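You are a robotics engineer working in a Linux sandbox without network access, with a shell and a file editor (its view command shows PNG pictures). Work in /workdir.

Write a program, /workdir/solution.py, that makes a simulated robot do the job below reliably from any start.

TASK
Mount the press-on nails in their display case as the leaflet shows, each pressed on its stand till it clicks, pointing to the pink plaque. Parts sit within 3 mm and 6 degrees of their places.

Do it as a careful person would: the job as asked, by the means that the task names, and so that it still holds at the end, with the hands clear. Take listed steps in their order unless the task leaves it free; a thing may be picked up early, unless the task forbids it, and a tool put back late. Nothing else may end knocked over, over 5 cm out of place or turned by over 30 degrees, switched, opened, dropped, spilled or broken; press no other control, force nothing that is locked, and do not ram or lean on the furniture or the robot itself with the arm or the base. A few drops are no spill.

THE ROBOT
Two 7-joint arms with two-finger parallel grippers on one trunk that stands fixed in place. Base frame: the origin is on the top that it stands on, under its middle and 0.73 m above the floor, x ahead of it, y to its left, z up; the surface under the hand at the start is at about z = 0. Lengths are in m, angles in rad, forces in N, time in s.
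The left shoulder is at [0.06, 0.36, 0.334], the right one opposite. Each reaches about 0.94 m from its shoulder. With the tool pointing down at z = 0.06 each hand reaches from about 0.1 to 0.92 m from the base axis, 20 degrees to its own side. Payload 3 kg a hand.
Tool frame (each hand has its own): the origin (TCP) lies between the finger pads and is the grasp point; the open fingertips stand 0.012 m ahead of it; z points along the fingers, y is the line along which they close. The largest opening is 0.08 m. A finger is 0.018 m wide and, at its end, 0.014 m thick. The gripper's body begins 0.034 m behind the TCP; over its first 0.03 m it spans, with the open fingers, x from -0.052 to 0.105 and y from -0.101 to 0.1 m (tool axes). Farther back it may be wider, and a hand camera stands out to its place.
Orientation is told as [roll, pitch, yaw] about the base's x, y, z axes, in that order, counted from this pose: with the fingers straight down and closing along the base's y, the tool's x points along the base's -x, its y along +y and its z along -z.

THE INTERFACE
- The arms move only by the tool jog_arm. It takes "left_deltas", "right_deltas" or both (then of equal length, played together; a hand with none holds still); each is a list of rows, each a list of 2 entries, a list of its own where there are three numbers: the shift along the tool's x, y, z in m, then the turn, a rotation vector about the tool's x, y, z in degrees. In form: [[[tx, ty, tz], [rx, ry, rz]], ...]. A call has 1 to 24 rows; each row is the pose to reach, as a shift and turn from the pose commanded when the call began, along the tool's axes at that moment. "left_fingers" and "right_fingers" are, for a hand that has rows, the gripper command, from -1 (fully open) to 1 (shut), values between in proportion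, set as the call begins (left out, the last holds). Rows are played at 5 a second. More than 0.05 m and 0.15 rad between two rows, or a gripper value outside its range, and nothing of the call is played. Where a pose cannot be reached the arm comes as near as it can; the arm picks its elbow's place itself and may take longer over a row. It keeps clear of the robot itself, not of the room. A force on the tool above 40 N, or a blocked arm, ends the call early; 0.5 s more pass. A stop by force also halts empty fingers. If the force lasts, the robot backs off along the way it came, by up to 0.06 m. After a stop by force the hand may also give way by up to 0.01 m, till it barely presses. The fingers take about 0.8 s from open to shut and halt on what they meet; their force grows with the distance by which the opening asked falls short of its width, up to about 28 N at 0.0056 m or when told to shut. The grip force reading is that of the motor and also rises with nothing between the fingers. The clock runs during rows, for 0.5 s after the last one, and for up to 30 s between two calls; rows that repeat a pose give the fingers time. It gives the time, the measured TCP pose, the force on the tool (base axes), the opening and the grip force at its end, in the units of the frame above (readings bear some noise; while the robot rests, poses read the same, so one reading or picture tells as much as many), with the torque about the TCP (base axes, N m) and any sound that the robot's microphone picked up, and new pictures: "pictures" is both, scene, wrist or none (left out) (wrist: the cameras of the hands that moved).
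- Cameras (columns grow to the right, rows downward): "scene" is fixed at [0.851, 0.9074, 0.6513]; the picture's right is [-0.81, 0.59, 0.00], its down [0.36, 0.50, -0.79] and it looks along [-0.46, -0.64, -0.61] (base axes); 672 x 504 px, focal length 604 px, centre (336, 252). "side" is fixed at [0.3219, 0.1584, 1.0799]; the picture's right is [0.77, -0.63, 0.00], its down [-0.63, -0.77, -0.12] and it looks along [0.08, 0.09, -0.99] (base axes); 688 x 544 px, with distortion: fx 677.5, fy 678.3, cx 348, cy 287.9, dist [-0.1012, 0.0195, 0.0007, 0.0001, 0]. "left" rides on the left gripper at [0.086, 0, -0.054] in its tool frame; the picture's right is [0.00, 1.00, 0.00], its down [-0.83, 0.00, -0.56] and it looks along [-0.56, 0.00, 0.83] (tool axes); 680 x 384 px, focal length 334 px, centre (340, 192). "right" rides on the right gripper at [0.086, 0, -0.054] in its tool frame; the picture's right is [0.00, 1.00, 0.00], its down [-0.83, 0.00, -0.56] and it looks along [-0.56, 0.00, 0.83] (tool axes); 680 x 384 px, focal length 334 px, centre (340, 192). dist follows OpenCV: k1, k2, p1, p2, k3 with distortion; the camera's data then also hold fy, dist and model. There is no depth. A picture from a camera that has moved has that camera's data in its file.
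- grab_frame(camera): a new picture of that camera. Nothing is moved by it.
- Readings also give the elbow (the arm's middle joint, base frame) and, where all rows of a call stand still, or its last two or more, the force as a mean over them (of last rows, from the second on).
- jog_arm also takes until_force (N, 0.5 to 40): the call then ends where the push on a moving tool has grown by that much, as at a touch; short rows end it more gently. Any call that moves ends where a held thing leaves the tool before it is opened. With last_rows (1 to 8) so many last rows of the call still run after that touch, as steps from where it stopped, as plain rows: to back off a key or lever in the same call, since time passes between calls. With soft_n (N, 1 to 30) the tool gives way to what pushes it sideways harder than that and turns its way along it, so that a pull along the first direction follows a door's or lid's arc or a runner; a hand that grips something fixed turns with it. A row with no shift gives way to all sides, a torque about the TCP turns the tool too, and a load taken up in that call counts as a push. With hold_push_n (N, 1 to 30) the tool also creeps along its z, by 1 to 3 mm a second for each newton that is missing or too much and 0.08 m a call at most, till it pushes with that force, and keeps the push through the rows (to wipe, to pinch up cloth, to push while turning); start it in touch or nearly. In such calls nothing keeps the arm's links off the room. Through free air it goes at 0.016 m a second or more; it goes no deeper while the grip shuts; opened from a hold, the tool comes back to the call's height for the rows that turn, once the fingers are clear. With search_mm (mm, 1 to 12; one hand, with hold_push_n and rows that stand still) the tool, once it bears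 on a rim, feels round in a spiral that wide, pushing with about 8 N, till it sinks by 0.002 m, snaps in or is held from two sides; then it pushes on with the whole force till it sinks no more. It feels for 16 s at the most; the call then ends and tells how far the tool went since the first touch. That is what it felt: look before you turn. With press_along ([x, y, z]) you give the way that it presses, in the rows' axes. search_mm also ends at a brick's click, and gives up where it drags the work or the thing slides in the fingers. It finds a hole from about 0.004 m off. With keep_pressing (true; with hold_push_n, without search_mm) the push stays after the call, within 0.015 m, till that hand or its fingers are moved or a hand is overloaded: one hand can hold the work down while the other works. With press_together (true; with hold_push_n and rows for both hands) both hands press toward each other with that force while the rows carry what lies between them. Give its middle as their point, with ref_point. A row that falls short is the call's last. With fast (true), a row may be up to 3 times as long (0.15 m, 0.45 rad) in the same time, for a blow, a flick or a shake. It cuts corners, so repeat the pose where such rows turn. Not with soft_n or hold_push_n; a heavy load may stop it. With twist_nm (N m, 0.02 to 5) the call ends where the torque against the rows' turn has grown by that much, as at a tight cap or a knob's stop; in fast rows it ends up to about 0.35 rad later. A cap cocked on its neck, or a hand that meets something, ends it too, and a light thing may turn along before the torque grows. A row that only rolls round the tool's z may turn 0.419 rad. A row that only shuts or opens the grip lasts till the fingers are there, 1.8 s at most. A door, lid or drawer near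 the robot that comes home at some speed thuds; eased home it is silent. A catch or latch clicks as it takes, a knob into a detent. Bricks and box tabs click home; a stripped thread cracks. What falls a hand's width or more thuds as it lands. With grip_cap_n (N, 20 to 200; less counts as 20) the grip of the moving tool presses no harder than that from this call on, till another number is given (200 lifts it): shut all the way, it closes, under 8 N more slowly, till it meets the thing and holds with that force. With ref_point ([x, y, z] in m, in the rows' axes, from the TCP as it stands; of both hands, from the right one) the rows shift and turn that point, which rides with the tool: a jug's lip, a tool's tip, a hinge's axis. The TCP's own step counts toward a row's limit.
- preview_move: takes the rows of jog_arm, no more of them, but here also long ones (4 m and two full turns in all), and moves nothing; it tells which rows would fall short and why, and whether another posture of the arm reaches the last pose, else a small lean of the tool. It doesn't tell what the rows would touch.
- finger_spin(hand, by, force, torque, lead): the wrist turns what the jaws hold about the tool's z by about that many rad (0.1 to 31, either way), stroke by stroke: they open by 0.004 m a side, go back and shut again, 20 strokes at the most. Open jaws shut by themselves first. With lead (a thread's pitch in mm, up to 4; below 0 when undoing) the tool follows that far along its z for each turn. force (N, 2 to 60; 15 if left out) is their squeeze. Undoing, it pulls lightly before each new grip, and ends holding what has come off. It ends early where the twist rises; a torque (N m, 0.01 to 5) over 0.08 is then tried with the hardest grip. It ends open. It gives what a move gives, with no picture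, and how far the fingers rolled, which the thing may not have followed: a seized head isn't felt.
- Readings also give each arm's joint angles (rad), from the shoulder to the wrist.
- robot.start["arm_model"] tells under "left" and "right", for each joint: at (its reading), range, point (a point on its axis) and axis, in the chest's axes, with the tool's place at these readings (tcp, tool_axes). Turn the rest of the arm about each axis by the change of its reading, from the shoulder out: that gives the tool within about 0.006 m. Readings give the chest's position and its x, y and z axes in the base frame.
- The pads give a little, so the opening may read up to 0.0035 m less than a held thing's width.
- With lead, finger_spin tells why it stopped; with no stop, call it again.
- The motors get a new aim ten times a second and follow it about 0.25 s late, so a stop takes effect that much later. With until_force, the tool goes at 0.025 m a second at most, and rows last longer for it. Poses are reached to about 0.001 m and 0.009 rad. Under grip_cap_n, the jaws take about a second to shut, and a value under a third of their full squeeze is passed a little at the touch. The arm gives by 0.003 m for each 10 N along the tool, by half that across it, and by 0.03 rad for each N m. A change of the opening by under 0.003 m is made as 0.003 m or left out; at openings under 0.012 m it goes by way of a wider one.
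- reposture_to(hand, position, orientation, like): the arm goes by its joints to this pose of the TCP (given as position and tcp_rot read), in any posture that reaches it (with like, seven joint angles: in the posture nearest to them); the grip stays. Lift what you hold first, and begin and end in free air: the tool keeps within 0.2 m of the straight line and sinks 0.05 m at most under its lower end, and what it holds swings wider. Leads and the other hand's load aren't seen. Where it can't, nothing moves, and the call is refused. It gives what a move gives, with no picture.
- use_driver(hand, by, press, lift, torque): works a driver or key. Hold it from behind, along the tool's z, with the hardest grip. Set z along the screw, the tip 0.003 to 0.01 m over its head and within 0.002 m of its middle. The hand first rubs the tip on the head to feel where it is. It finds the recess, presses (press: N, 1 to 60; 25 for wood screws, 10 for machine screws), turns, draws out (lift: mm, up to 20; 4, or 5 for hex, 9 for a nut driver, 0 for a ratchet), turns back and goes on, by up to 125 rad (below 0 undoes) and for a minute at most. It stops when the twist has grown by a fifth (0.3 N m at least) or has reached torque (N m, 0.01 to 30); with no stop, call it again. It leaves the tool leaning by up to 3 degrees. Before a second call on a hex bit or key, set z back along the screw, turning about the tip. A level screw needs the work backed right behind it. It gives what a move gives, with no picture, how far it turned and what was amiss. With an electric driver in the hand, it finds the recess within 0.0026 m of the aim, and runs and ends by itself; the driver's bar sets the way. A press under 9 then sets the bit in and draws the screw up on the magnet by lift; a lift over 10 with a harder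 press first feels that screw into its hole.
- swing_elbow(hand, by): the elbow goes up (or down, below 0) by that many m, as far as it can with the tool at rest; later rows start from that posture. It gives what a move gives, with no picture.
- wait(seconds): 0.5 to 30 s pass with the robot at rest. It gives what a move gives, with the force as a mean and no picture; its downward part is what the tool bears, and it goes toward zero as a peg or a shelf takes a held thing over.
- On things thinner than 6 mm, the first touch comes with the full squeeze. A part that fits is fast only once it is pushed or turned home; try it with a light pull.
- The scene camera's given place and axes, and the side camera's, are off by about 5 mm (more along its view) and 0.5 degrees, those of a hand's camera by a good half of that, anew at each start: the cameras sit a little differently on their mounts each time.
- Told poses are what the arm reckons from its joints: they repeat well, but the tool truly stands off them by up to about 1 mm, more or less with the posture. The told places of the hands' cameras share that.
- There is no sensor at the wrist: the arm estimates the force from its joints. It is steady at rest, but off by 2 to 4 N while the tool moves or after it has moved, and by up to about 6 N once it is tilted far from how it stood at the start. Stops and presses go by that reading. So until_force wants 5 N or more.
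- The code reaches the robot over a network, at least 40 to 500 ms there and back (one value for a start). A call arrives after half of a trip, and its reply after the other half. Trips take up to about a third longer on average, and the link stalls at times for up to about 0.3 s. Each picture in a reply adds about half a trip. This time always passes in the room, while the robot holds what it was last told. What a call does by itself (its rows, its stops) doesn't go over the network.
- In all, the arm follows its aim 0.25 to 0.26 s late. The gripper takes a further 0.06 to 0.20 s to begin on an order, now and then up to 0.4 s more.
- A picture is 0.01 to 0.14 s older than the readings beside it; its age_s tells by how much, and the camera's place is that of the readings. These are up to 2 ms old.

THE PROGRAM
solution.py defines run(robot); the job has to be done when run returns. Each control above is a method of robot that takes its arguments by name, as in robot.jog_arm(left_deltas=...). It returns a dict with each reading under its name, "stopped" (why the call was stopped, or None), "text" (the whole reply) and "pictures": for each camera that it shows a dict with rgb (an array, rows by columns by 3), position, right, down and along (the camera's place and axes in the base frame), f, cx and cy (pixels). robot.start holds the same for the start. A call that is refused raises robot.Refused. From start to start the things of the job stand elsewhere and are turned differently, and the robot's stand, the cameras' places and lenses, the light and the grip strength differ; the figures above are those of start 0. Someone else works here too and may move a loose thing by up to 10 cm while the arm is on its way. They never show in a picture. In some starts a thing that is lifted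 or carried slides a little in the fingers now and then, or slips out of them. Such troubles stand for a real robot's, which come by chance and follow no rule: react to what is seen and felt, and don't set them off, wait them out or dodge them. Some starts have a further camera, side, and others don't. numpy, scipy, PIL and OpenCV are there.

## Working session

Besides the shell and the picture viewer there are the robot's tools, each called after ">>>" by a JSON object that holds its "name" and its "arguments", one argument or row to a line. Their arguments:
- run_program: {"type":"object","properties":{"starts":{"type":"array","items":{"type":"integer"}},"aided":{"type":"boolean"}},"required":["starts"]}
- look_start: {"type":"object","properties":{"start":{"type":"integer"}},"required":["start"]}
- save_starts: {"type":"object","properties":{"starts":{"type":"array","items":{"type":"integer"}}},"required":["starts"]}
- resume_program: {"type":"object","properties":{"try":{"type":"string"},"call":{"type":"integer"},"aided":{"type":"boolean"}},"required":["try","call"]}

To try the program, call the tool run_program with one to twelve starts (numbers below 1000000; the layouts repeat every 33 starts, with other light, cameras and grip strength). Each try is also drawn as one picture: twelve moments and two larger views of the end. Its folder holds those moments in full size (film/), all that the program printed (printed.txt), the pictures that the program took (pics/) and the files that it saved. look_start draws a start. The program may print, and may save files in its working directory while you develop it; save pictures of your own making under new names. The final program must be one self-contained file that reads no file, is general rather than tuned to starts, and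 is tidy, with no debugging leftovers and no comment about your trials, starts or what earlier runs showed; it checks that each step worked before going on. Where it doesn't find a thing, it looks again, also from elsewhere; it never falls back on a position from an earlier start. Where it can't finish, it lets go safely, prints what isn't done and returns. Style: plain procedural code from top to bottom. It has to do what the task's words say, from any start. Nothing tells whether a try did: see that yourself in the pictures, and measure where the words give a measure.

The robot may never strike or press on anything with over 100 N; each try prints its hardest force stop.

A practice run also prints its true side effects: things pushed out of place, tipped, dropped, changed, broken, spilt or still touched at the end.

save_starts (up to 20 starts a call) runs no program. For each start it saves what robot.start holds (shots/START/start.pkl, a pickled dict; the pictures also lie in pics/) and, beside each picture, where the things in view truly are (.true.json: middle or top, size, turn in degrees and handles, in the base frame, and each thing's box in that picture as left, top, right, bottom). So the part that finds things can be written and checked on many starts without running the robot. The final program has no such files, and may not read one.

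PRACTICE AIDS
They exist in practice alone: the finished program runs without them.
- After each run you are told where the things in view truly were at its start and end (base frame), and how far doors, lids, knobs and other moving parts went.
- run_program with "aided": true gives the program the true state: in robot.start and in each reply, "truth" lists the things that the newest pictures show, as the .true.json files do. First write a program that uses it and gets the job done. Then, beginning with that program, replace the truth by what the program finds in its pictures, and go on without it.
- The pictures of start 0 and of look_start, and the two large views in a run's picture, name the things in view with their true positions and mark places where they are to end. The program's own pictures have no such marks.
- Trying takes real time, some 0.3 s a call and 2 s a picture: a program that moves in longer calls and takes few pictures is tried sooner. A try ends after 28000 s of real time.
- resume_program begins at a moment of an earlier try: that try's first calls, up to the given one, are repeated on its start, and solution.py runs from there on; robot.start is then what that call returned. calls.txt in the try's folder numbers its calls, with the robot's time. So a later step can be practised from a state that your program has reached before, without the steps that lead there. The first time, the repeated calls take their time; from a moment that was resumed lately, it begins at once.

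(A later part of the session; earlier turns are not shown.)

```bash
cd /workdir; cat src/a_arm.py src/b_things.py
```

```text
"""Mounts the press-on nails in their display case: five stands, five nails, then the cover."""
import collections
import itertools
import math

import cv2
import numpy as np
from scipy.sparse.csgraph import dijkstra
from scipy.spatial.transform import Rotation

state = {}


class Trouble(Exception):
    """A step didn't go as it should."""


# ---------------------------------------------------------------- poses, as 4 x 4 matrices

def turn(axis, angle):
    """Rotation matrices about a coordinate axis."""
    cos, sin = np.cos(angle), np.sin(angle)
    i, j = (axis + 1) % 3, (axis + 2) % 3
    matrix = np.zeros(np.shape(angle) + (3, 3))
    matrix[..., axis, axis] = 1
    matrix[..., i, i] = matrix[..., j, j] = cos
    matrix[..., j, i] = sin
    matrix[..., i, j] = -sin
    return matrix


def pose_from(place, axes):
    pose = np.eye(4)
    pose[:3, :3], pose[:3, 3] = axes, place
    return pose


def at(x=0.0, y=0.0, z=0.0, yaw=0.0, pitch=0.0, roll=0.0):
    return pose_from((x, y, z), turn(2, yaw) @ turn(1, pitch) @ turn(0, roll))


def nudge(change):
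    """The pose for a shift and a rotation vector."""
    return pose_from(change[:3], Rotation.from_rotvec(change[3:]).as_matrix())


def between(start, end):
    """The shift and rotation vector from one pose to another, in the axes of the first."""
    change = inverse(start) @ end
    return np.r_[change[:3, 3], Rotation.from_matrix(change[:3, :3]).as_rotvec()]


def inverse(pose):
    return pose_from(-pose[:3, 3] @ pose[:3, :3], pose[:3, :3].T)


def placed(pose, points):
    return np.asarray(points) @ pose[:3, :3].T + pose[:3, 3]


def yaw_of(pose):
    return math.atan2(pose[1, 0], pose[0, 0])


def apart(first, second):
    """The distance between two poses, seen from above."""
    return np.linalg.norm(first[:2, 3] - second[:2, 3])


def difference(first, second):
    """How far one pose is from another; a turn counts as the shift of a point 0.05 m away."""
    return np.linalg.norm(between(first, second) * (1, 1, 1, 0.05, 0.05, 0.05))


def turned(pose, count):
    """A pose at several turns about the upright line through it."""
    return [pose_from(pose[:3, 3], turn(2, yaw) @ pose[:3, :3]) for yaw in np.linspace(0, 2 * math.pi, count, endpoint=False)]


def wrap(angle):
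    return (angle + math.pi) % (2 * math.pi) - math.pi


# ---------------------------------------------------------------- the robot

SIDE = {"left": 1, "right": -1}
OTHER = {"left": "right", "right": "left"}
LOW = np.array([-2.862, -1.728, -2.862, 0.105, -2.862, -0.576, -3.648])
HIGH = np.array([2.862, 1.728, 2.862, 3.037, 2.862, 3.124, 2.077])
UPPER_ARM = np.array([0.0825, 0, 0.316])
FOREARM = np.array([-0.0825, 0, 0.384])
WRIST = np.array([-0.088, 0, 0.2072])
DOWNWARD = at(pitch=math.pi)
CAMERA = at(0.0864, 0, -0.0538, pitch=-0.597) @ at(yaw=math.pi / 2)

# Balls that fill an arm: link, place in the link's axes, radius.
ARM_BALLS = np.array(
    [[0, 0, 0.07, 0, 0.06], [0, 0, -0.07, 0, 0.06], [0, 0, 0, -0.08, 0.06], [1, 0, 0, 0.08, 0.065],
     [1, 0, 0, 0.16, 0.058], [2, -0.065, 0, -0.08, 0.058], [2, 0, 0.05, 0, 0.06], [2, 0, -0.05, 0, 0.06],
     [3, -0.05, 0, 0.06, 0.06], [3, -0.0825, 0, 0.12, 0.058], [3, -0.0825, 0, 0.18, 0.058],
     [4, 0, 0.06, -0.15, 0.04], [4, 0, 0.085, -0.08, 0.035], [4, 0, 0.08, 0, 0.05], [4, 0, 0, 0, 0.052],
     [5, -0.045, 0, 0, 0.048], [5, -0.088, 0, -0.035, 0.048], [5, -0.088, 0, 0.02, 0.048],
     [6, 0, 0, -0.125, 0.046], [6, 0, 0.06, -0.125, 0.032], [6, -0.034, 0, -0.052, 0.02],
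     [6, -0.034, 0, -0.075, 0.02], [6, 0.05, 0, -0.09, 0.022], [6, 0.09, 0, -0.06, 0.025]]
    + [[6, 0, y, -0.072, 0.03] for y in np.linspace(-0.07, 0.07, 5)]
    + [[6, 0, y, -0.052, 0.018] for y in np.linspace(-0.083, 0.083, 7)])
# Balls that fill the arms' feet and the mast between them: place, radius.
TRUNK_BALLS = np.array(
    [[x, 0.36 * side, z, radius] for side in (1, -1) for x, z, radius in
     ((0.06, 0.03, 0.075), (0.06, 0.09, 0.068), (0.06, 0.16, 0.06), (0.06, 0.22, 0.06), (-0.02, 0.04, 0.09))]
    + [[0.02 - 0.2 * z, 0, z, 0.015] for z in np.arange(0.1, 1.1, 0.035)])


def shoulder(hand):
    return np.array([0.06, 0.36 * SIDE[hand], 0.334])


def link_frames(hand, joints):
    """Origin and axes of the seven links; the last is the tool."""
    axes = [np.eye(3)]
    for i in range(7):
        angle = joints[..., i]
        axes.append(axes[-1] @ (turn(1, angle) if i % 2 else turn(2, -SIDE[hand] * angle)))
    root = shoulder(hand) + 0 * axes[1][..., 0]
    elbow = root + axes[3] @ UPPER_ARM
    wrist = elbow + axes[4] @ FOREARM
    return list(zip([root, root, elbow, elbow, wrist, wrist, wrist + axes[6] @ WRIST], axes[1:]))


def postures(hand, tool):
    """The joint angles that give this tool pose, for many angles of the last joint."""
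    sign = -SIDE[hand]
    q7 = np.arange(LOW[6] + 0.03, HIGH[6], 0.05)
    sixth = tool[:3, :3] @ turn(2, -sign * q7)
    span = tool[:3, 3] - sixth @ WRIST - shoulder(hand)
    a, b = np.linalg.norm(UPPER_ARM), np.linalg.norm(FOREARM)
    bend = math.atan2(UPPER_ARM[0], UPPER_ARM[2]) - math.atan2(FOREARM[0], FOREARM[2])
    with np.errstate(invalid="ignore"):
        q4 = bend + np.arccos(((span ** 2).sum(1) - a * a - b * b) / (2 * a * b))
        span4 = turn(1, -q4) @ UPPER_ARM + FOREARM
        span6 = np.einsum("nij,ni->nj", sixth, span)
        twist = np.arcsin(-span6[:, 1] / span4[:, 0])
    found = []
    for q5 in (twist, math.pi - twist):
        q6 = np.arctan2(span4[:, 0] * np.cos(q5), span4[:, 2]) - np.arctan2(span6[:, 0], span6[:, 2])
        third = sixth @ turn(1, -q6) @ turn(2, -q5) @ turn(1, -q4)
        for s in (1, -1):
            q1 = np.arctan2(s * third[:, 1, 2], s * third[:, 0, 2])
            q2 = s * np.arccos(np.clip(third[:, 2, 2], -1, 1))
            q3 = np.arctan2(s * third[:, 2, 1], -s * third[:, 2, 0])
            found.append(np.stack([sign * q1, q2, sign * q3, q4, sign * q5, q6, q7], 1))
    middle = (LOW + HIGH) / 2
    joints = middle + wrap(np.concatenate(found) - middle)
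    return joints[((joints > LOW) & (joints < HIGH)).all(1)]


def lowered(hand, joints, depth):
    """The postures to which a jog straight down leads, as it turns the joints no more than it has to."""
    for _ in range(4):
        frames = link_frames(hand, joints)
        axes = np.stack([own[..., 1] if i % 2 else -SIDE[hand] * own[..., 2] for i, (_, own) in enumerate(frames)], 1)
        levers = frames[6][0][:, None] - np.stack([frames[i][0] for i in (0, 0, 0, 3, 4, 5, 6)], 1)
        motion = np.concatenate([np.cross(axes, levers), axes], -1)
        joints = joints - (motion @ np.linalg.inv(motion.swapaxes(1, 2) @ motion + 1e-6 * np.eye(6)))[..., 2] * depth / 4
    return joints


def arm_balls(hand, joints):
    """Where the arm's balls are; the left arm mirrors the right one up to the hand."""
    centres = []
    for link, (origin, axes) in enumerate(link_frames(hand, joints)):
        own = ARM_BALLS[ARM_BALLS[:, 0] == link, 1:4] * (1, 1 if link == 6 else -SIDE[hand], 1)
        centres.append(origin[..., None, :] + own @ axes.swapaxes(-1, -2))
    return np.concatenate(centres, -2)


def gaps(centres, radii, others, other_radii):
    """For each posture, the smallest gap between two sets of balls."""
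    squares = ((centres ** 2).sum(-1)[..., None] + (others ** 2).sum(-1)[..., None, :]
               - 2 * centres @ others.swapaxes(-1, -2))
    return (np.sqrt(np.abs(squares)) - radii[:, None] - other_radii).min((-1, -2))


def own_gap(hand, joints, other_joints):
    """For each posture, how far the arm stays from the rest of the robot."""
    centres, radii = arm_balls(hand, joints), ARM_BALLS[:, 4]
    others = np.vstack([TRUNK_BALLS[:, :3], arm_balls(OTHER[hand], other_joints)])
    outside_foot = (np.abs(centres - (0.019, -0.36 * SIDE[hand], 0.07)) - (0.113, 0.095, 0.07)).clip(0)
    return np.min([gaps(centres[:, 4:], radii[4:], others, np.r_[TRUNK_BALLS[:, 3], radii]),
                   gaps(centres[:, 13:], radii[13:], centres[:, :5], radii[:5]),
                   (np.linalg.norm(outside_foot, axis=-1) - radii).min(1) + 0.013], 0)


def joints_of(hand):
    return np.array(state["reading"][hand + "_joint angles"])


def tool_of(hand):
    roll, pitch, yaw = state["reading"][hand + "_tcp_rot"]
    return at(*state["reading"][hand + "_position"], yaw, pitch, roll) @ DOWNWARD


def width_of(hand):
    return state["reading"][hand + "_width"]


# ---------------------------------------------------------------- the things

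NAILS = ("red", "blue", "white", "purple", "green")  # as in the leaflet, from the left behind the plaque
STANDS = tuple(f"stand {number}" for number in range(5))
TABLE_EDGE, WALL = -0.29, 0.56
PITCH = 0.038
PLINTH = 0.014
ON_RIB = 0.0302
LYING = at(z=0.0107, pitch=1.8)


def box(length, width, bottom, top, y=0.0):
    """Points along the long edges of a box."""
    return np.array([[x, y + side * width / 2, z] for x in np.linspace(-length / 2, length / 2, 9)
                     for side in (-1, 1) for z in (bottom, top)])


def rings(*profile, x=0.0):
    """Points on circles round an upright axis, each given by radius and height."""
    return np.array([[x + radius * math.cos(angle), radius * math.sin(angle), z] for radius, z in profile
                     for angle in np.arange(0, 2 * math.pi, math.pi / 12)])


def part(tint, points, wall=0.0):
    """A convex piece of a shape. A flat one tops a wall this high, or is the mouth of a hole if below 0."""
    return tint, points, wall


def shell(tint, width, stations=slice(None)):
    """The two halves of a nail, which arches over its x and points along its -y."""
    outline = ((0.0148, 0.42), (0.0125, 0.75), (0.009, 0.95), (0.003, 1), (-0.003, 0.94), (-0.0075, 0.77),
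               (-0.011, 0.56), (-0.015, 0.17))
    half = np.array([[out * width / 2, y, top - 0.0064 * out ** 1.6 - 4.8 * y ** 2]
                     for y, share in outline[stations] for out in np.linspace(0, share, 4) for top in (0.003, 0.0039)])
    return [part(tint, half), part(tint, half * (-1, 1, 1))]


def finger_pads(width):
    corners = ((0.0091, -0.0054), (0.0089, 0.0092), (0.0057, 0.012))
    pad = np.array([[way * x, width / 2 + y, z] for x, z in corners
                    for way, back in ((1, 0.0093), (-1, 0.0081)) for y in (0.0002, back)])
    return [part("dark", pad), part("dark", pad * (1, -1, 1))]


# Each shape lists its parts from the bottom up.
SHAPES = {
    "leaflet": [part("pale", box(0.42, 0.193, 0, 0)),
                part("pale", np.vstack([box(0.42, 0.193, 0, 0), box(0.42, 0.04, 0.265, 0.265, 0.0765)]))],
    "base": [part("dark", box(0.2255, 0.0695, PLINTH, PLINTH), PLINTH),
             part("plaque", box(0.101, 0.007, PLINTH, PLINTH, -0.0307), PLINTH),
             part("white", box(0.2032, 0.0472, 0.021, 0.021), 0.007)]
    + [part("dark", rings((0.0112, 0.021), x=index * PITCH), -0.007) for index in range(-2, 3)],
    "rack": [part("wood", box(0.124, 0.16, 0.01, 0.01), 0.003)],
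    "cover": [part("cover", box(0.21, 0.054, 0, 0.068))],
    "stand": [part("gold", rings((0.011, 0.0011), (0.011, 0.0075))),
              part("gold", rings((0.006, 0.0075), (0.006, 0.0295), (0.0025, 0.033))),
              part("gold", rings((0.0024, 0.033), (0.0024, 0.043))),
              part("white", rings((0.0026, 0.043), (0.0026, 0.0444), (0.0012, 0.047)))],
    "red": shell("red", 0.0177),
    "blue": shell("blue", 0.0149),
    "white": shell("pale", 0.0161),
    "purple": shell("purple", 0.0149, slice(6)) + shell("pale", 0.0149, slice(5, None)),
    "green": shell("green", 0.0137)}
RIB = box(0.004, 0.03, -0.02, 0)
COVER_RIM = ([part("rim", box(0.2102, 0.003, 0, 0.0027, side * 0.0257)) for side in (1, -1)]
             + [part("rim", box(0.003, 0.0544, 0, 0.0027) + (side * 0.1036, 0, 0)) for side in (1, -1)])


def shape_of(name):
    return SHAPES[name.split()[0]]


def points_of(name):
    return np.vstack([points for _, points, _ in shape_of(name)])


def is_upright(pose):
    return pose[2, 2] > 0.9


def grounded(name, pose):
    """A thing in the posture that it has in this pose, at the origin and touching the table."""
    return pose_from((0, 0, -(points_of(name) @ pose[2, :3]).min()), pose[:3, :3])


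def seat(index):
    """Where a stand belongs, in the base's axes."""
    return at((index - 2) * PITCH, 0, PLINTH)


MAST_FOOT = rings((0.042, 0), (0.042, 0.09))
MAST_PLATE = box(0.184, 0.052, 0.09, 0.104) - (0.018, 0, 0)


def room_point(along, inward, height=0.0):
    """A point given along the wall and toward it."""
    return along * state["along"] + inward * state["inward"] + (0, 0, height)


def bounds(points, yaw=0.0, lean=0.0):
    """Six planes that bound some points and all below them; the one in front may lean back."""
    normals = np.array([[1, 0, 0], [-1, 0, 0], [0, 1, 0], [0, -1, 0], [0, 0, 1], [0, -math.cos(lean), math.sin(lean)]])
    normals = normals @ turn(2, yaw).T
    return np.c_[normals, (points @ normals.T).max(0)]


def free_ribs(things):
    """The rack's ribs from which the nails have been taken."""
    return [things["rack"] @ rib for rib in state["free ribs"] if "rack" in things]


def solids(things):
    """Everything that an arm has to keep clear of."""
    wall = pose_from(room_point(0.3, WALL), np.c_[state["along"], state["inward"], (0, 0, 1)])
    blocks = [box(3, 1, 0, 2, 0.5), box(3, 0.22, 0, 0.13)]
    if "leaflet" not in things:
        blocks += [box(0.8, 0.55, 0, 0.27) + (0.15, 0, 0), box(3, 3, 0, 0.085)]
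    shelf = np.array([[*-state["inward"], 0.13 - WALL]] * 3 + [[0, 0, -1, -0.71]] * 3)
    found = [shelf, bounds(MAST_FOOT), bounds(MAST_PLATE)] + [bounds(placed(wall, block), yaw_of(wall)) for block in blocks]
    for name, pose in things.items():
        points, yaw = points_of(name), yaw_of(pose)
        if name in STANDS and is_upright(pose):
            points, yaw = points[np.linalg.norm(points[:, :2], axis=1) < 0.007], yaw_of(things.get("base", pose))
        found.append(bounds(placed(pose, points), yaw, 0.52 if name == "leaflet" else 0.0))
    found += [bounds(placed(rib, RIB), yaw_of(rib)) for rib in free_ribs(things)]
    return np.array(found)


def without(things, *names):
    return {name: pose for name, pose in things.items() if name not in names}


def distance_to(planes, points):
    """How far each point is from the nearest of these solids."""
    over = points @ planes[..., :3].reshape(-1, 3).T - planes[..., 3].ravel()
    return over.reshape(points.shape[:-1] + planes.shape[:2]).max(-1).min(-1)


def floor_under(point, planes):
    """The height of what lies below a point."""
    heights = np.arange(0, point[2], 0.0005)
    return heights[distance_to(planes, np.outer(heights, (0, 0, 1)) + point * (1, 1, 0)) <= 0].max(initial=0)


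def place_of(name):
    """Where a nail or the cover belongs, in the base's axes."""
    return at(z=PLINTH) if name == "cover" else seat(NAILS.index(name)) @ at(0, -0.0018, 0.044)
```

```bash
cd /workdir; cat src/c_plan.py src/d_move.py
```

```text
# ---------------------------------------------------------------- choosing postures

HOVER = at(z=0.09)
HAND_BALLS = ARM_BALLS[ARM_BALLS[:, 0] == 6, 1:]


def finger_balls(opening):
    return np.array([[0, side * (opening / 2 + out), z, radius] for side in (1, -1)
                     for out, z, radius in ((0.007, 0.004, 0.008), (0.013, -0.018, 0.012))])


def ball_gap(tools, balls, planes):
    """How far some balls that ride with the tool stay from these solids, over all the poses."""
    return min((distance_to(planes, placed(tool, balls[:, :3])) - balls[:, 3]).min() for tool in tools)


def room_gap(hand, joints, planes):
    """For each posture, how far the arm stays from the room."""
    centres = arm_balls(hand, joints)[:, 3:]
    return (np.minimum(distance_to(planes, centres), centres[..., 2]) - ARM_BALLS[3:, 4]).min(1)


def rest_posture(hand):
    """Folded out of the other arm's way."""
    if hand == state["near"]:
        return np.array([-1.3, -0.1, 0, 2.3, 0, 0.95, -0.8])
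    return np.array([0.15, -0.95, 0, 2.85, 0, 1.25, -0.6])


def awkwardness(hand, joints, planes, least_slack):
    """For each posture, how awkward it is; endless if it can't be used."""
    slack = np.minimum(joints - LOW, HIGH - joints).min(1)
    own, room = own_gap(hand, joints, rest_posture(OTHER[hand])), room_gap(hand, joints, planes)
    cost = (4 * np.maximum(0.25 - slack, 0) + 40 * np.maximum(0.05 - own, 0) + 500 * np.maximum(0.025 - own, 0)
            + 60 * np.maximum(0.015 - room, 0) + 0.5 * np.maximum(np.abs(joints[:, 4]) - 0.8, 0)
            + 0.3 * np.abs(joints[:, 2]) + 3 * np.maximum(0.8 - joints[:, 3], 0))
    return np.where((slack > least_slack) & (own > 0.013) & (room > 0.003), cost, np.inf)


def usable_postures(hand, tool, planes):
    """The postures in which the arm can be sent to a tool pose, and what each costs."""
    joints = postures(hand, tool)
    joints = joints[(np.abs(joints[:, 2]) < 1.5) & (np.minimum(joints - LOW, HIGH - joints).min(1) > 0.14)]
    cost = awkwardness(hand, joints, planes, 0.14) if len(joints) else np.zeros(0)
    cost += 12 * sum(other == hand and apart(pose, tool) < 0.02 and np.trace(pose[:3, :3].T @ tool[:3, :3]) > 2.985
                     for other, pose in state["failed"])
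    return joints[cost < np.inf], cost[cost < np.inf]


def reach(hand, tool, planes, opening):
    """The cost of working at a pose, and the posture from which to go down to it."""
    way = [at(z=rise) @ tool for rise in (0, 0.03, 0.06)]
    fingers = ball_gap(way, finger_balls(opening), planes)
    if fingers < 0.0005 or ball_gap(way, HAND_BALLS, planes) < 0.003:
        return np.inf, None
    high, high_cost = usable_postures(hand, HOVER @ tool, planes)
    if not len(high):
        return np.inf, None
    low = lowered(hand, high, HOVER[2, 3])
    cost = awkwardness(hand, low, planes, 0.05) + 0.5 * high_cost + 4 * np.maximum(np.abs(low - high).max(1) - 0.3, 0)
    return cost.min() + 60 * max(0.008 - fingers, 0), high[cost.argmin()] if cost.min() < np.inf else None


def finger_drop(tool):
    """How far the fingertips reach below the tool's origin."""
    return -(box(0.018, 0, 0, 0.0123) @ tool[2, :3]).min()


def width_across(name):
    """The width of a thing where it is gripped."""
    return 2 * points_of(name)[:, 0].max() if name in NAILS else {"cover": 0.054, "base": 0.0695, "rack": 0.004}.get(name, 0.012)


def holds(name, pose, planes):
    """The ways to hold a thing as it rests: what each costs, the tool's pose in the thing's axes, the opening before."""
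    lengthwise, spare, leans = pose[:3, 0], 0.022, (0, 0.25, -0.2)
    if name in NAILS:
        grips, lengthwise, spare = [(0, at(0, 0.002, -0.003))], pose[:3, 1], 0.008
        leans = (0, 0.15, -0.15, 0.3, -0.3, 0.45, -0.42, 0.6)[:3 if not is_upright(pose) else 8 if pose[2, 3] > 0.027 else 1]
    elif name in STANDS and is_upright(pose):
        grips, leans = [(0, at(z=0.021)), (2, at(z=0.027))], (0, 0.25, -0.25, 0.5, -0.45, 0.75, 1)
    elif name in STANDS:
        grips, lengthwise, spare = [(0, at(z=0.0225))], pose[:3, 2], 0.012
        leans = (-0.42, -0.3, -0.15, 0, 0.3, 0.6)
    elif name == "cover":
        grips = [(30 * abs(x), at(x, 0, 0.052)) for x in (0, -0.03, 0.03, -0.06, 0.06, -0.09, 0.09)]
        leans += (0.5, -0.45, 0.75, 1)
    elif name == "base":
        grips = [(10 * abs(x), at(x, 0, 0.009)) for x in (0, -0.05, 0.05, -0.09, 0.09)]
    else:
        grips, spare = [(0, rib @ at(z=-0.007)) for rib in state["free ribs"]], 0.011
        lengthwise = pose[:3, :3] @ state["rib way"]
    found, opening = [], min(width_across(name) + spare, 0.08)
    itself = bounds(placed(pose, points_of(name)), yaw_of(pose))[None]
    for extra, grip in grips:
        point = (pose @ grip)[:3, 3]
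        for yaw in math.atan2(lengthwise[1], lengthwise[0]) + np.array([0, math.pi]):
            floor = max(floor_under(placed(at(*point, yaw), (0, side * opening / 2, 0)), planes) for side in (1, -1))
            for lean in leans if floor < point[2] + 0.002 else ():
                tool = at(*point, yaw, lean) @ DOWNWARD @ at(z=-0.004)
                tool[2, 3] = max(tool[2, 3], floor + finger_drop(tool) + 0.001)
                if name != "cover" or ball_gap([tool], HAND_BALLS, itself) > 0.003:
                    found.append((extra + 3 * abs(lean), inverse(pose) @ tool, opening))
    return found


def rough_holds(name, pose, planes):
    """The ways to get a small thing out of a tight spot: a stand gripped from any side, a nail under the shut fingertips."""
    points, found = placed(pose, points_of(name)), []
    for yaw, shift, lean in itertools.product(np.arange(0, 6.2, math.pi / 6), (0, 0.005, -0.005), (0, 0.3, -0.3, 0.6)):
        own = points @ turn(2, yaw_of(pose) + yaw)
        low, middle, high = np.linspace(own.min(0), own.max(0), 3)
        tool = at(yaw=yaw_of(pose) + yaw) @ at(middle[0] + shift, middle[1], pitch=lean) @ DOWNWARD
        if name in NAILS:
            tool, level, opening = tool @ at(0.008 * np.sign(lean), 0, -0.012), high[2], 0
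        else:
            tool, level, opening = tool @ at(z=-0.008), low[2] + 0.002, high[1] - low[1] + 0.007
        tool[2, 3] = level + finger_drop(tool)
        if opening or not (lean and shift):
            found.append((3 * abs(lean) + 200 * abs(shift) + 2 * abs(math.sin(2 * yaw)), inverse(pose) @ tool, opening))
    return found


def alike(name, pose):
    """The poses in which a thing is just as it is in this one."""
    return turned(pose, 24 if name in STANDS and is_upright(pose) else 2 if name == "cover" else 1)


def cheapest(hand, poses, hold, planes, opening):
    """Of some poses of a held thing, the handiest: its cost, the posture above it and the pose."""
    return min(((*reach(hand, pose @ hold, planes, opening), pose) for pose in poses), key=lambda option: option[0])


def obstacles(name, goal, things):
    """The solids for a hand that takes a thing to a goal: neither the thing nor the stand that it goes on."""
    return solids({other: pose for other, pose in things.items()
                   if other != name and (other not in STANDS or name not in NAILS or apart(pose, goal) > 0.005)})


def plan_transfer(name, goals, things, limit=np.inf, rough=False):
    """The handiest way to take a thing to one of some goals, if there is one that costs less than the limit."""
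    planes = obstacles(name, goals[0], things)
    later = obstacles(name, goals[0], without(things, *riders(name)))
    ways = (rough_holds if rough else holds)(name, things[name], planes)
    if len(alike(name, things[name])) > 1:
        ways = [way for way in ways if way[1][0, 0] < 0]
    options = [(extra + 0.6 * (hand != state["near"]), hand, hold, opening) for hand in SIDE for extra, hold, opening in ways]
    best = {"cost": np.inf}
    for extra, hand, hold, opening in sorted(options, key=lambda option: option[0]):
        if extra + 0.3 > min(best["cost"], limit):
            break
        pick, joints, pose = cheapest(hand, alike(name, things[name]), hold, planes, opening)
        if extra + pick < min(best["cost"], limit):
            put, _, goal = cheapest(hand, goals, hold, later, opening - 0.002)
            if extra + pick + put < min(best["cost"], limit):
                best = {"cost": extra + pick + put, "name": name, "hand": hand, "hold": hold, "opening": opening,
                        "joints": joints, "pose": pose, "goal": goal, "rough": rough}
    return best


def plan_meeting(hand, name, hold):
    """Where the two hands can face each other, with a nail's hollow side toward the hand that holds it.

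    Gives that hand's posture, the other's posture a little way off, and the other's hold on the nail's ends."""
    planes, other, options = solids(without(state["things"], name)), OTHER[hand], []
    for along, height, slant in itertools.product((0.36, 0.48), (0.17, 0.28), (0, 0.4, 0.8)):
        for spin in np.arange(0.2, 6.2, math.pi / 4):
            nail = (at(*room_point(along, 0.08, height), -SIDE[state["near"]] * slant, roll=SIDE[hand] * math.pi / 2)
                    @ at(yaw=spin))
            giving, giving_cost = usable_postures(hand, nail @ hold, planes)
            for ends in turned(at(z=0.007) @ DOWNWARD, 2) if len(giving) else ():
                waiting, waiting_cost = usable_postures(other, nail @ ends @ at(z=-0.09), planes)
                taking_cost = usable_postures(other, nail @ ends, planes)[1]
                if len(waiting) and len(taking_cost):
                    options.append((giving_cost.min() + waiting_cost.min() + taking_cost.min() + 5 * height,
                                    giving[giving_cost.argmin()], waiting[waiting_cost.argmin()], ends))
    if not options:
        raise Trouble("the hands can't meet")
    log("meeting cost %.1f" % min(option[0] for option in options))
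    return min(options, key=lambda option: option[0])[1:]


def lack_of_room(name, spots, room):
    """How much some spots on the table fall short of having this much room, and of lying well clear of the robot's feet."""
    feet = np.linalg.norm(spots[:, None, :2] - TRUNK_BALLS[[0, 5, 10], :2], axis=-1).min(1)
    return (np.maximum(room - distance_to(solids(without(state["things"], name)), spots), 0) + np.maximum(0.3 - feet, 0) / 2
            + np.maximum(TABLE_EDGE + 0.14 - spots @ state["inward"], 0))


def free_spots(name, room):
    """Places on the table this far from everything else: near the thing, near the base and between the arms."""
    things = state["things"]
    spots = np.array([room_point(along, inward, 0.005) for along in np.arange(0.05, 0.85, 0.04)
                      for inward in np.arange(TABLE_EDGE + 0.14, 0.32, 0.04)])
    lack, found = lack_of_room(name, spots, room), []
    for middle in (things[name][:3, 3], things["base"][:3, 3], (0.4, 0, 0), (0.4, 0, 0)):
        spot = spots[(10 * lack + np.linalg.norm(spots - middle, axis=1)).argmin()]
        found.append(at(*spot[:2]))
        lack[np.linalg.norm(spots - spot, axis=1) < 0.09] = np.inf
    return found


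def drags(name):
    """Poses to which a fallen nail can be dragged without meeting anything, the roomiest first."""
    pose, others = state["things"][name], solids(without(state["things"], name))
    ends = pose[:3, 3] + rings((0.04, 0), (0.08, 0), (0.12, 0))
    gaps_on_way = distance_to(others[others[:, 4, 3] > pose[2, 3]], np.linspace(pose[:3, 3], ends, 13))
    ends = ends[gaps_on_way.min(0) > np.minimum(gaps_on_way[0] - 0.001, 0.022)]
    lack = lack_of_room(name, ends * (1, 1, 0), 0.07) + 0.05 * np.linalg.norm(ends - pose[:3, 3], axis=1)
    return [pose_from(end, pose[:3, :3]) for end in ends[lack.argsort()]]


def riders(name):
    """The nails that go with a thing when it is slid."""
    things = state["things"]
    return [nail for nail in NAILS if name == "rack" and nail in things and is_on_rib(things[nail])]


def moved_to(name, pose):
    """The things as they would be with one of them elsewhere."""
    things = state["things"]
    return {**things, **{other: pose @ inverse(things[name]) @ things[other] for other in [name] + riders(name)}}


def is_on_rib(pose):
    rack = state["things"].get("rack")
    return rack is not None and apart(pose, rack) < 0.085 and abs(pose[2, 3] - ON_RIB) < 0.005


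def has_fallen(name):
    """Whether a stand or a nail has left its first place and lies about."""
    return name in NAILS + STANDS and name in state["last seen"] and not is_on_rib(state["things"][name])


def small_shifts(name):
    """Poses to which the base or the rack can be slid while staying close to where it was found."""
    home, things = state["home"][name], state["things"]
    others = solids(without(things, name, *riders("rack")))
    rim = points_of(name) * (1, 1, 0) + (0, 0, 0.005)
    poses = [at(0.04 * math.cos(way), 0.04 * math.sin(way)) @ home @ at(yaw=yaw)
             for yaw in (0, 0.22, -0.22, 0.42, -0.42) for way in np.arange(0, 6.2, math.pi / 4)]
    poses += [home @ at(yaw=yaw) for yaw in (0.42, -0.42)]

    def gap(pose):
        points = placed(pose, rim)
        feet = np.linalg.norm(points[:, None, :2] - TRUNK_BALLS[:10, :2], axis=-1) - TRUNK_BALLS[:10, 3]
        return min(distance_to(others, points).min(), feet.min())

    needed = min(0.008, gap(things[name]) - 0.001)
    return [pose for pose in poses
            if all(gap(things[name] @ nudge(share * between(things[name], pose))) > needed for share in (0.35, 0.7, 1))]


# ---------------------------------------------------------------- moving

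def act(control, **arguments):
    """Call a control and keep track of the readings and of what is in the hand."""
    reply = getattr(state["robot"], control)(**arguments)
    state["reading"].update(reply)
    state["clicked"] |= "snap" in str(reply.get("heard"))
    held = state["held"]
    if held:
        state["things"][held["name"]] = tool_of(held["hand"]) @ inverse(held["hold"])
        width = width_of(held["hand"])
        if width < held["asked"] + 0.0005 or "left the tool" in (reply.get("stopped") or ""):
            state["held"] = None
            state["aim"][held["hand"]] = tool_of(held["hand"])
            forget(held["name"])
            raise Trouble(f"the {held['name']} slipped out of the fingers")
        if abs(width - held["width"]) > 0.0015:
            held["tries"] = 0
    return reply


def is_held(name):
    return bool(state["held"]) and state["held"]["name"] == name


def forget(name):
    """A thing is no longer where it was."""
    if name in state["things"]:
        state["last seen"][name] = state["things"].pop(name)
    state["placed"].pop(name, None)
    state["inspected"] = False


def bumped():
    """Something was in the way, so the cover, the one tall thing that is loose, may have been moved."""
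    if not is_held("cover") and "cover" not in state["placed"]:
        forget("cover")


def carried_balls(hand):
    """Balls that fill the fingers and what they hold, in the tool's axes."""
    balls, held = finger_balls(width_of(hand)), state["held"]
    if not held or held["hand"] != hand:
        return balls
    low, high = points_of(held["name"]).min(0), points_of(held["name"]).max(0)
    middles = (low + high) / 2 + np.outer(np.linspace(-0.4, 0.4, 5), (high[0] - low[0], 0, 0))
    return np.vstack([balls, np.insert(placed(inverse(held["hold"]), middles), 3, math.hypot(*(high - low)[1:]) / 2, 1)])


def route(hand, goal):
    """Postures that lead to the goal clear of everything, by straight joint moves."""
    start, rng, held = joints_of(hand), state["rng"], state["held"]
    planes, carried = solids(without(state["things"], held and held["name"])), carried_balls(hand)

    def spare(joints):
        tips, axes = link_frames(hand, joints)[6]
        load = distance_to(planes, tips[:, None] + carried[:, :3] @ axes.swapaxes(1, 2)) - carried[:, 3]
        room = np.minimum(room_gap(hand, joints, planes), load.min(1))
        return np.minimum(own_gap(hand, joints, joints_of(OTHER[hand])) - 0.04, room - 0.025)

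    ends = np.array([start, goal])
    tight = np.minimum(spare(ends), 0) - 0.002
    edge = min(TABLE_EDGE + 0.08, *link_frames(hand, ends)[6][0] @ state["inward"]) - 0.01 if held else -9

    def is_clear(a, b):
        joints = np.linspace(a, b, int(np.abs(b - a).max() / 0.04) + 2)
        needed = np.minimum((tight + 0.04 * np.abs(joints[:, None] - ends).max(-1)).min(1), 0)
        tips = link_frames(hand, joints)[6][0]
        astray = np.linalg.norm(tips - np.linspace(tips[0], tips[-1], len(tips)), axis=1).max()
        return (astray < 0.17 and tips[:, 2].min() > tips[[0, -1], 2].min() - 0.035
                and (tips @ state["inward"]).min() > edge and (spare(joints) >= needed).all())

    if is_clear(start, goal):
        return [goal]
    for spread in (0.15, 0.3, 0.6, 1.0):
        via = start + rng.uniform(-0.2, 1.2, (1500, 1)).clip(0, 1) * (goal - start) + rng.normal(0, spread, (1500, 7))
        via[::2, [2, 4]] *= 0.3
        via[::2, 5] = math.pi - via[::2, 1] - via[::2, 3]
        via = via[((via > LOW + 0.05) & (via < HIGH - 0.05)).all(1)]
        nodes = np.vstack([ends, via[(spare(via) > 0.005) & (link_frames(hand, via)[6][0][:, 2] > 0.11)][:90]])
        tips, axes = link_frames(hand, nodes)[6]
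        cost = np.linalg.norm(nodes[:, None] - nodes, axis=-1) + 2 + axes[:, 2, 2] + 3 * tips[:, 2]
        checked = set()
        for _ in range(400):
            before = dijkstra(cost, indices=0, return_predecessors=True)[1]
            if before[1] < 0:
                break
            chain = [1]
            while chain[0]:
                chain.insert(0, before[chain[0]])
            for a, b in zip(chain, chain[1:]):
                if (a, b) not in checked and not is_clear(nodes[a], nodes[b]):
                    cost[a, b] = cost[b, a] = 0
                    break
                checked.add((a, b))
            else:
                return list(nodes[chain[1:]])
    state["failed"].append((hand, pose_from(*link_frames(hand, goal)[6])))
    raise Trouble(f"there is no clear way for the {hand} arm")


def travel(hand, goal):
    """Take the arm through free air into a posture, once the other arm is folded away."""
    other = OTHER[hand]
    if np.abs(joints_of(other) - rest_posture(other)).max() > 0.3:
        follow_route(other, rest_posture(other))
    follow_route(hand, goal)


def follow_route(hand, goal):
    """A leg that the robot refuses is gone in halves."""
    legs = route(hand, goal)
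    while legs:
        tool = pose_from(*link_frames(hand, legs[0])[6])
        try:
            reply = act("reposture_to", hand=hand, position=tool[:3, 3].tolist(), like=legs[0].tolist(),
                        orientation=Rotation.from_matrix((tool @ DOWNWARD)[:3, :3]).as_euler("xyz").tolist())
        except state["robot"].Refused:
            if np.abs(legs[0] - joints_of(hand)).max() > 0.4 and len(legs) < 12:
                legs.insert(0, (legs[0] + joints_of(hand)) / 2)
            else:
                move(hand, tool)
                legs.pop(0)
            continue
        state["aim"][hand] = tool_of(hand) if reply["stopped"] else tool
        if reply["stopped"]:
            bumped()
            raise Trouble(f"the {hand} arm was stopped on its way: {reply['stopped']}")
        legs.pop(0)


def jog(hand, *poses, step=0.02, opening=None, **options):
    """Lead the tool straight through some poses and let it come to rest, or stop where the options say."""
    aim = state["aim"][hand]
    rows = []
    for start, end in zip((aim,) + poses, poses):
        change = between(start, end)
        count = int(max(np.linalg.norm(change[:3]) / step, np.linalg.norm(change[3:]) / 0.1)) + 1
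        rows += [between(aim, start @ nudge(change * (row + 1) / count)) for row in range(count)]
    rows = [[row[:3].tolist(), np.degrees(row[3:]).tolist()] for row in rows + rows[-1:]]
    if opening is not None:
        options[hand + "_fingers"] = float(np.clip(1 - opening / 0.04, -1, 1))
    reply = act("jog_arm", **{hand + "_deltas": rows}, **options)
    state["aim"][hand] = tool_of(hand) if reply["stopped"] or "out of reach" in reply["text"] else poses[-1]
    return reply


def move(hand, *poses, **options):
    """Jog through free air, and make sure of getting there."""
    reply = jog(hand, *poses, **options)
    if difference(tool_of(hand), poses[-1]) > 0.004:
        state["failed"].append((hand, poses[-1]))
        if reply["stopped"]:
            bumped()
        raise Trouble(f"the {hand} hand fell short: {reply['stopped'] or 'out of reach'}")


def touch_down(hand, depth, force=6):
    """Sink slowly till the tool meets something, by this depth at most; tells whether it did."""
    goal = at(z=-depth) @ state["aim"][hand]
    reply = jog(hand, goal, step=max(0.0015, depth / 22), until_force=force)
    if "out of reach" in reply["text"] and not reply["stopped"] and difference(tool_of(hand), goal) > 0.007:
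        state["failed"].append((hand, goal))
        raise Trouble(f"the {hand} hand can't get low enough")
    return bool(reply["stopped"])


def set_fingers(hand, opening):
    jog(hand, state["aim"][hand], opening=opening)


def rise(hand, height):
    """Go straight up till the tool is at least this high."""
    if tool_of(hand)[2, 3] < height - 0.005:
        jog(hand, at(z=height - state["aim"][hand][2, 3]) @ state["aim"][hand])


def home_in(hand, pose, along, across):
    """The joints stick, so go up and come down again till the tool is this close to a pose, along the fingers and across."""
    for _ in range(6):
        off = between(tool_of(hand), pose)
        if abs(off[1]) < across and math.hypot(off[0], off[2] / 2) < along:
            return
        aim = state["aim"][hand] @ nudge(0.8 * off)
        move(hand, at(z=0.006) @ aim, aim, step=0.003)
```

```bash
cd /workdir; cat src/e_see.py
```

```text
# ---------------------------------------------------------------- reading pictures

# A tint lies along a stretch of log(red / green), log(blue / green), and within a range of log brightness,
# all counted from the table top's: from, to, spread, darkest, lightest.
TINTS = {"table": ((-0.025, 0.008), (0.05, -0.02), 0.024, -1.0, 1.5),
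         "cover": ((-0.08, 0.012), (-0.14, 0.015), 0.022, -0.8, 0.2),
         "white": ((-0.2, -0.04), (-0.15, -0.085), 0.028, -0.55, 1.5),
         "dark": ((-0.22, 0.02), (-0.1, -0.03), 0.07, -5, -0.9),
         "wood": ((0.0, -0.3), (0.12, -0.5), 0.05, -1.4, 1),
         "gold": ((0.1, -0.8), (0.3, -1.5), 0.13, -2, 1),
         "plaque": ((0.2, 0.08), (0.65, 0.38), 0.06, -1.4, 1),
         "red": ((0.7, -0.05), (2.2, 0.4), 0.13, -2.2, 1),
         "blue": ((-0.35, 0.35), (-1.2, 1.0), 0.12, -2, 1),
         "purple": ((0.0, 0.35), (0.5, 1.2), 0.09, -2, 1),
         "green": ((-0.45, -0.15), (-1.7, -0.5), 0.1, -2, 1)}


def tint_maps(rgb, hand):
    """For each tint, how likely each pixel is to have it."""
    red, green, blue = np.log(cv2.GaussianBlur(rgb, (0, 0), 0.8) + 4).transpose(2, 0, 1)
    colour = np.stack([red - green, blue - green, (red + green + blue) / 3], -1)
    pink = (np.abs(colour[..., 0] + colour[..., 1] - 0.33) < 0.19) & (colour[..., 1] > -0.15) & (colour[..., 2] > 3.6)
    if pink.mean() > 0.06 and not is_held("cover"):
        state["table tint"][hand] = np.median(colour[pink], 0)
    colour -= state["table tint"][hand]
    likely = {}
    for tint, (start, end, spread, darkest, lightest) in TINTS.items():
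        stretch = np.float32(end) - np.float32(start)
        off = colour[..., :2] - np.float32(start)
        off -= (off @ stretch / (stretch @ stretch)).clip(0, 1)[..., None] * stretch
        misfit = (off ** 2).sum(-1) / spread ** 2 + ((colour[..., 2].clip(darkest, lightest) - colour[..., 2]) / 0.12) ** 2
        likely[tint] = (1 + misfit / 6) ** -4
    total = sum(likely.values()) + 0.004
    likely["pale"] = likely["white"] + likely["dark"] * (colour[..., 2] + 1.6).clip(0, 0.5) * 2
    likely["rim"] = total * ((cv2.morphologyEx(colour[..., 1], cv2.MORPH_BLACKHAT, np.ones((15, 15))) - 0.04) / 0.08).clip(0, 1)
    return {tint: value / total for tint, value in likely.items()}


def project(view, points):
    """The pixels of some points; far outside the picture for those behind the camera."""
    own = placed(inverse(view["camera"]), points)
    return view["centre"] + view["f"] * own[..., :2] / np.maximum(own[..., 2:], 0.01)


def sample(image, pixels):
    return cv2.remap(image, pixels.astype(np.float32), None, cv2.INTER_LINEAR)


def blank_out(view, points, margin=2):
    """Leave the part of a picture that these points span out of account."""
    ahead = points[placed(inverse(view["camera"]), points)[:, 2] > 0.012]
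    if len(ahead) > 2:
        hull = cv2.convexHull(project(view, ahead).round().astype(np.int32))
        cv2.fillConvexPoly(view["open"], hull, 0)
        cv2.polylines(view["open"], [hull], True, 0, 2 * margin)


def make_view(picture, hand):
    """A hand's picture with its camera's pose, its tints and the part that the robot doesn't hide."""
    rgb, tool, width = picture["rgb"].astype(np.float32), tool_of(hand), width_of(hand)
    view = {"rgb": rgb, "tool": tool, "width": width, "camera": tool @ state["mount"][hand], "f": picture["f"],
            "centre": np.array([picture["cx"], picture["cy"]]) - 0.5, "tints": tint_maps(rgb, hand),
            "open": np.ones(rgb.shape[:2], np.float32)}
    for side in (1, -1):
        tip = box(0.0176, 0.0146, -0.0056, 0.012, side * (width / 2 + 0.0073))
        root = np.vstack([box(0.021, 0.012, -0.0056, -0.0056, side * (width / 2 + 0.014)),
                          box(0.021, 0.016, -0.03, -0.03, side * (width / 2 + 0.02))])
        for points in (tip, root):
            blank_out(view, placed(tool, points))
    others = np.c_[arm_balls(OTHER[hand], joints_of(OTHER[hand])), ARM_BALLS[:, 4]]
    corners = np.vstack([rings((1, 0), (0.7, 0.7), (0.7, -0.7))[::2], [[0, 0, 1]]])
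    for ball in np.vstack([TRUNK_BALLS, others]):
        blank_out(view, (ball[:3] + ball[3] * corners).clip((-9, -9, 0), 9))
    blank_out(view, MAST_FOOT)
    blank_out(view, MAST_PLATE)
    return view


def outline(view, shape, pose):
    """Points on the shape's plain outline: in its own axes, their outward directions in the picture, their parts."""
    hulls = []
    for _, points, _ in shape:
        pixels = project(view, placed(pose, points))
        corners = cv2.convexHull(pixels.astype(np.float32), returnPoints=False).ravel()
        corners = np.r_[corners, corners[0]]
        sides = np.diff(pixels[corners], axis=0)
        lengths = np.linalg.norm(sides, axis=1) + 1e-9
        hulls.append((points[corners], pixels[corners[:-1]], sides[:, ::-1] * (1, -1) / lengths[:, None], lengths))
    found = []
    for index, ((tint, _, wall), (points, _, normals, lengths)) in enumerate(zip(shape, hulls)):
        run = np.r_[0, np.cumsum(lengths.clip(0, 100))]
        marks = np.arange(0.5, run[-1], 1 + run[-1] / 300)
        own = np.stack([np.interp(marks, run, points[:, i]) for i in range(3)], 1)
        outward = normals[np.searchsorted(run, marks) - 1]
        pixels = project(view, placed(pose, own))
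        plain = ((project(view, placed(pose, own - (0, 0, wall))) - pixels) * outward).sum(1) < 1
        for other, (_, corners, sides, _) in enumerate(hulls):
            if other > index or (other < index and wall >= 0 and shape[other][0] == tint):
                plain &= (pixels @ sides.T - (corners * sides).sum(1)).max(1) > 1
        found.append(np.c_[own, outward, np.full(len(own), index), pixels][plain])
    found = np.vstack(found + [np.full(8, -9)])
    found = found[sample(view["open"], found[None, :, 6:])[0] > 0.99]
    return found[:, :3], found[:, 3:5], found[:, 5].astype(int)


def edges(view, shape, pose, reach):
    """How far outward from the shape's outline the picture's edges lie, in pixels, and how clear they are."""
    own, outward, parts = outline(view, shape, pose)
    if not len(own):
        return own, outward, np.zeros(0), np.zeros(0), np.zeros(0)
    steps = np.arange(-reach - 2, reach + 2.1, 0.5)
    lines = project(view, placed(pose, own))[:, None] + steps[:, None] * outward[:, None]
    tinted = np.choose(parts[:, None], [sample(view["tints"][tint], lines) for tint, _, _ in shape])
    usable = sample(view["open"], lines)
    drop = (tinted[:, :-8] + tinted[:, 1:-7] - tinted[:, 7:-1] - tinted[:, 8:]) / 2
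    agreeing = drop[:, 2 * reach].clip(0, 1)
    if reach > 2:
        drop = drop * usable[:, :-8] * usable[:, 8:] * (1 - 0.6 * (steps[4:-4] / reach) ** 2)
        drop = cv2.GaussianBlur(drop, (5, 1), 0)
        return own, outward, steps[4:-4][drop.argmax(1)], drop.max(1).clip(0, 1), agreeing
    colours = sample(view["rgb"], lines)
    contrast = colours[:, 3:5].mean(1) - colours[:, -5:-3].mean(1)
    slope = np.einsum("nsc,nc->ns", colours[:, 2:-4] - colours[:, 4:-2], contrast).clip(0) ** 2 + 1e-6
    clear = (np.linalg.norm(contrast, axis=1) / (colours.mean((1, 2)) + 10) / 0.5).clip(0, 1)
    return own, outward, slope @ steps[3:-3] / slope.sum(1), clear * (0.3 + 0.7 * agreeing), agreeing


def fit(views, shape, guess, spread, reaches=(12, 8, 5, 3, 3, 2, 2, 2)):
    """Lay a shape on its edges in the pictures; spread is how far it may shift and turn in its own axes."""
    pose, spread = guess, np.array(spread) + 1e-7
    for reach in reaches:
        slopes, misses, weights = [], [], []
        for view in views:
            own, outward, miss, clear, _ = edges(view, view.get("shape", shape), pose, reach)
            pixels = project(view, placed(pose, own))
            slopes.append(np.stack([((project(view, placed(pose @ nudge(1e-5 * axis), own)) - pixels) * outward).sum(1)
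                                    for axis in np.eye(6)], 1) / 1e-5)
            misses.append(miss)
            weights.append(clear)
        slopes, misses, weights = np.vstack(slopes) * spread, np.concatenate(misses), np.concatenate(weights)
        change, scale = np.zeros(6), reach
        for _ in range(8):
            trust = weights / (1 + ((misses - slopes @ change) / scale) ** 2) ** 2 / reach
            change = np.linalg.solve(slopes.T * trust @ slopes + np.eye(6),
                                     slopes.T * trust @ misses - between(guess, pose) / spread)
            scale = max(0.7 * scale, reach / 4)
        pose = pose @ nudge(change * spread)
    return pose


def agreement(views, shape, pose):
    """The share of a shape's outline along which the pictures agree with it."""
    shares = np.concatenate([edges(view, view.get("shape", shape), pose, 2)[4] for view in views])
    return shares.sum() / (len(shares) + 8)


def calibrate(hand, views):
    """Find from the fingers how the hand's camera sits on its mount."""
    own = [dict(view, camera=state["mount"][hand], shape=finger_pads(view["width"]), open=np.ones_like(view["open"]))
           for view in views]
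    back = [dict(view, camera=np.eye(4), shape=[part(tint, placed(inverse(view["camera"]), points))
                                               for tint, points, _ in view["shape"]]) for view in own]
    error = fit(back, None, np.eye(4), [0.003] * 3 + [0.004] * 3, (20, 12, 8, 5, 3, 3, 2, 2, 2))
    state["mount"][hand] = state["mount"][hand] @ inverse(error)
    return agreement(back, None, error)


def hiding(views, *names):
    """Copies of the views in which these things are left out of account."""
    copies = [dict(view, open=view["open"].copy()) for view in views]
    for view in copies:
        for name in set(names) & set(state["things"]):
            points = placed(state["things"][name], points_of(name))
            blank_out(view, np.vstack([points, points * (1, 1, 0)]), 4)
    return copies


def stencils(shape, pose, cell):
    """For each tint of a shape: its lowest and highest level, and weights that answer to it in a picture from above."""
    parts = [(tint, placed(pose, points)) for tint, points, _ in shape]
    extent = max(np.linalg.norm(points[:, :2], axis=1).max() for _, points in parts)
    rim = int((0.005 + 0.08 * extent) / cell)
    middle = int(extent / cell) + rim + 1
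    labels = np.full((2 * middle + 1,) * 2, -1, np.int32)
    tints = list(dict.fromkeys(tint for tint, _ in parts))
    for tint, points in parts:
        hull = cv2.convexHull(((points[:, :2] / cell + middle) * 16).round().astype(np.int32))
        cv2.fillConvexPoly(labels, hull, tints.index(tint), shift=4)
    found = {}
    for index, tint in enumerate(tints):
        inside = labels == index
        around = cv2.dilate(inside.astype(np.uint8), cv2.getStructuringElement(cv2.MORPH_ELLIPSE, (2 * rim + 1,) * 2)) > inside
        heights = next({points[:, 2].min(), points[:, 2].max()} for own, points in parts if own == tint)
        found[tint] = heights, (inside / inside.sum() - around / around.sum()) * math.sqrt(inside.sum())
    total = sum(weights.clip(0).sum() for _, weights in found.values())
    return {tint: (heights, np.float32(weights / total)) for tint, (heights, weights) in found.items()}


def from_above(views, tint, grid):
    """How much of a tint the views show, on average, at each point of a level grid."""
    total, weight = 0, 0.05
    for view in views:
        pixels = project(view, grid)
        seen = sample(view["open"], pixels)
        total, weight = total + sample(view["tints"][tint], pixels) * seen, weight + seen
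    return total / weight


def search(views, shape, posture, middle, radius, count=1):
    """The likeliest poses of a shape near a point, best first, with their scores; posture is how it rests."""
    extent = max(np.linalg.norm(placed(posture, points)[:, :2], axis=1).max() for _, points, _ in shape)
    cell = 0.005 if extent > 0.2 else 0.002
    marks = np.arange(-radius - extent, radius + extent, cell)
    grid = np.stack(np.meshgrid(middle[0] + marks, middle[1] + marks), -1)
    tinted = {tint: np.min([from_above(views, tint, np.insert(grid, 2, height, -1)) for height in heights], 0)
              for tint, (heights, _) in stencils(shape, posture, cell).items()}
    tinted = {tint: cv2.morphologyEx(shares, cv2.MORPH_CLOSE, np.ones((3, 3))) for tint, shares in tinted.items()}
    yaws = np.linspace(0, 2 * math.pi, 1 if extent < 0.012 else 24 if extent < 0.05 else 72, endpoint=False)
    best, best_yaw = np.full(grid.shape[:2], -1.0), np.zeros(grid.shape[:2])
    for yaw in yaws:
        score = sum(cv2.filter2D(tinted[tint], -1, weights, borderType=cv2.BORDER_CONSTANT)
                    for tint, (_, weights) in stencils(shape, at(yaw=yaw) @ posture, cell).items())
        best_yaw[score > best] = yaw
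        best = np.maximum(best, score)
    inward = grid @ state["inward"][:2]
    best[(np.linalg.norm(grid - middle[:2], axis=-1) > radius) | (inward < TABLE_EDGE) | (inward > WALL)] = -1
    found = []
    for _ in range(count):
        peak = np.unravel_index(best.argmax(), best.shape)
        found.append((at(*grid[peak], yaw=best_yaw[peak]) @ posture, best[peak]))
        best[np.linalg.norm(grid - grid[peak], axis=-1) < max(0.02, extent / 3)] = -1
    return found
```

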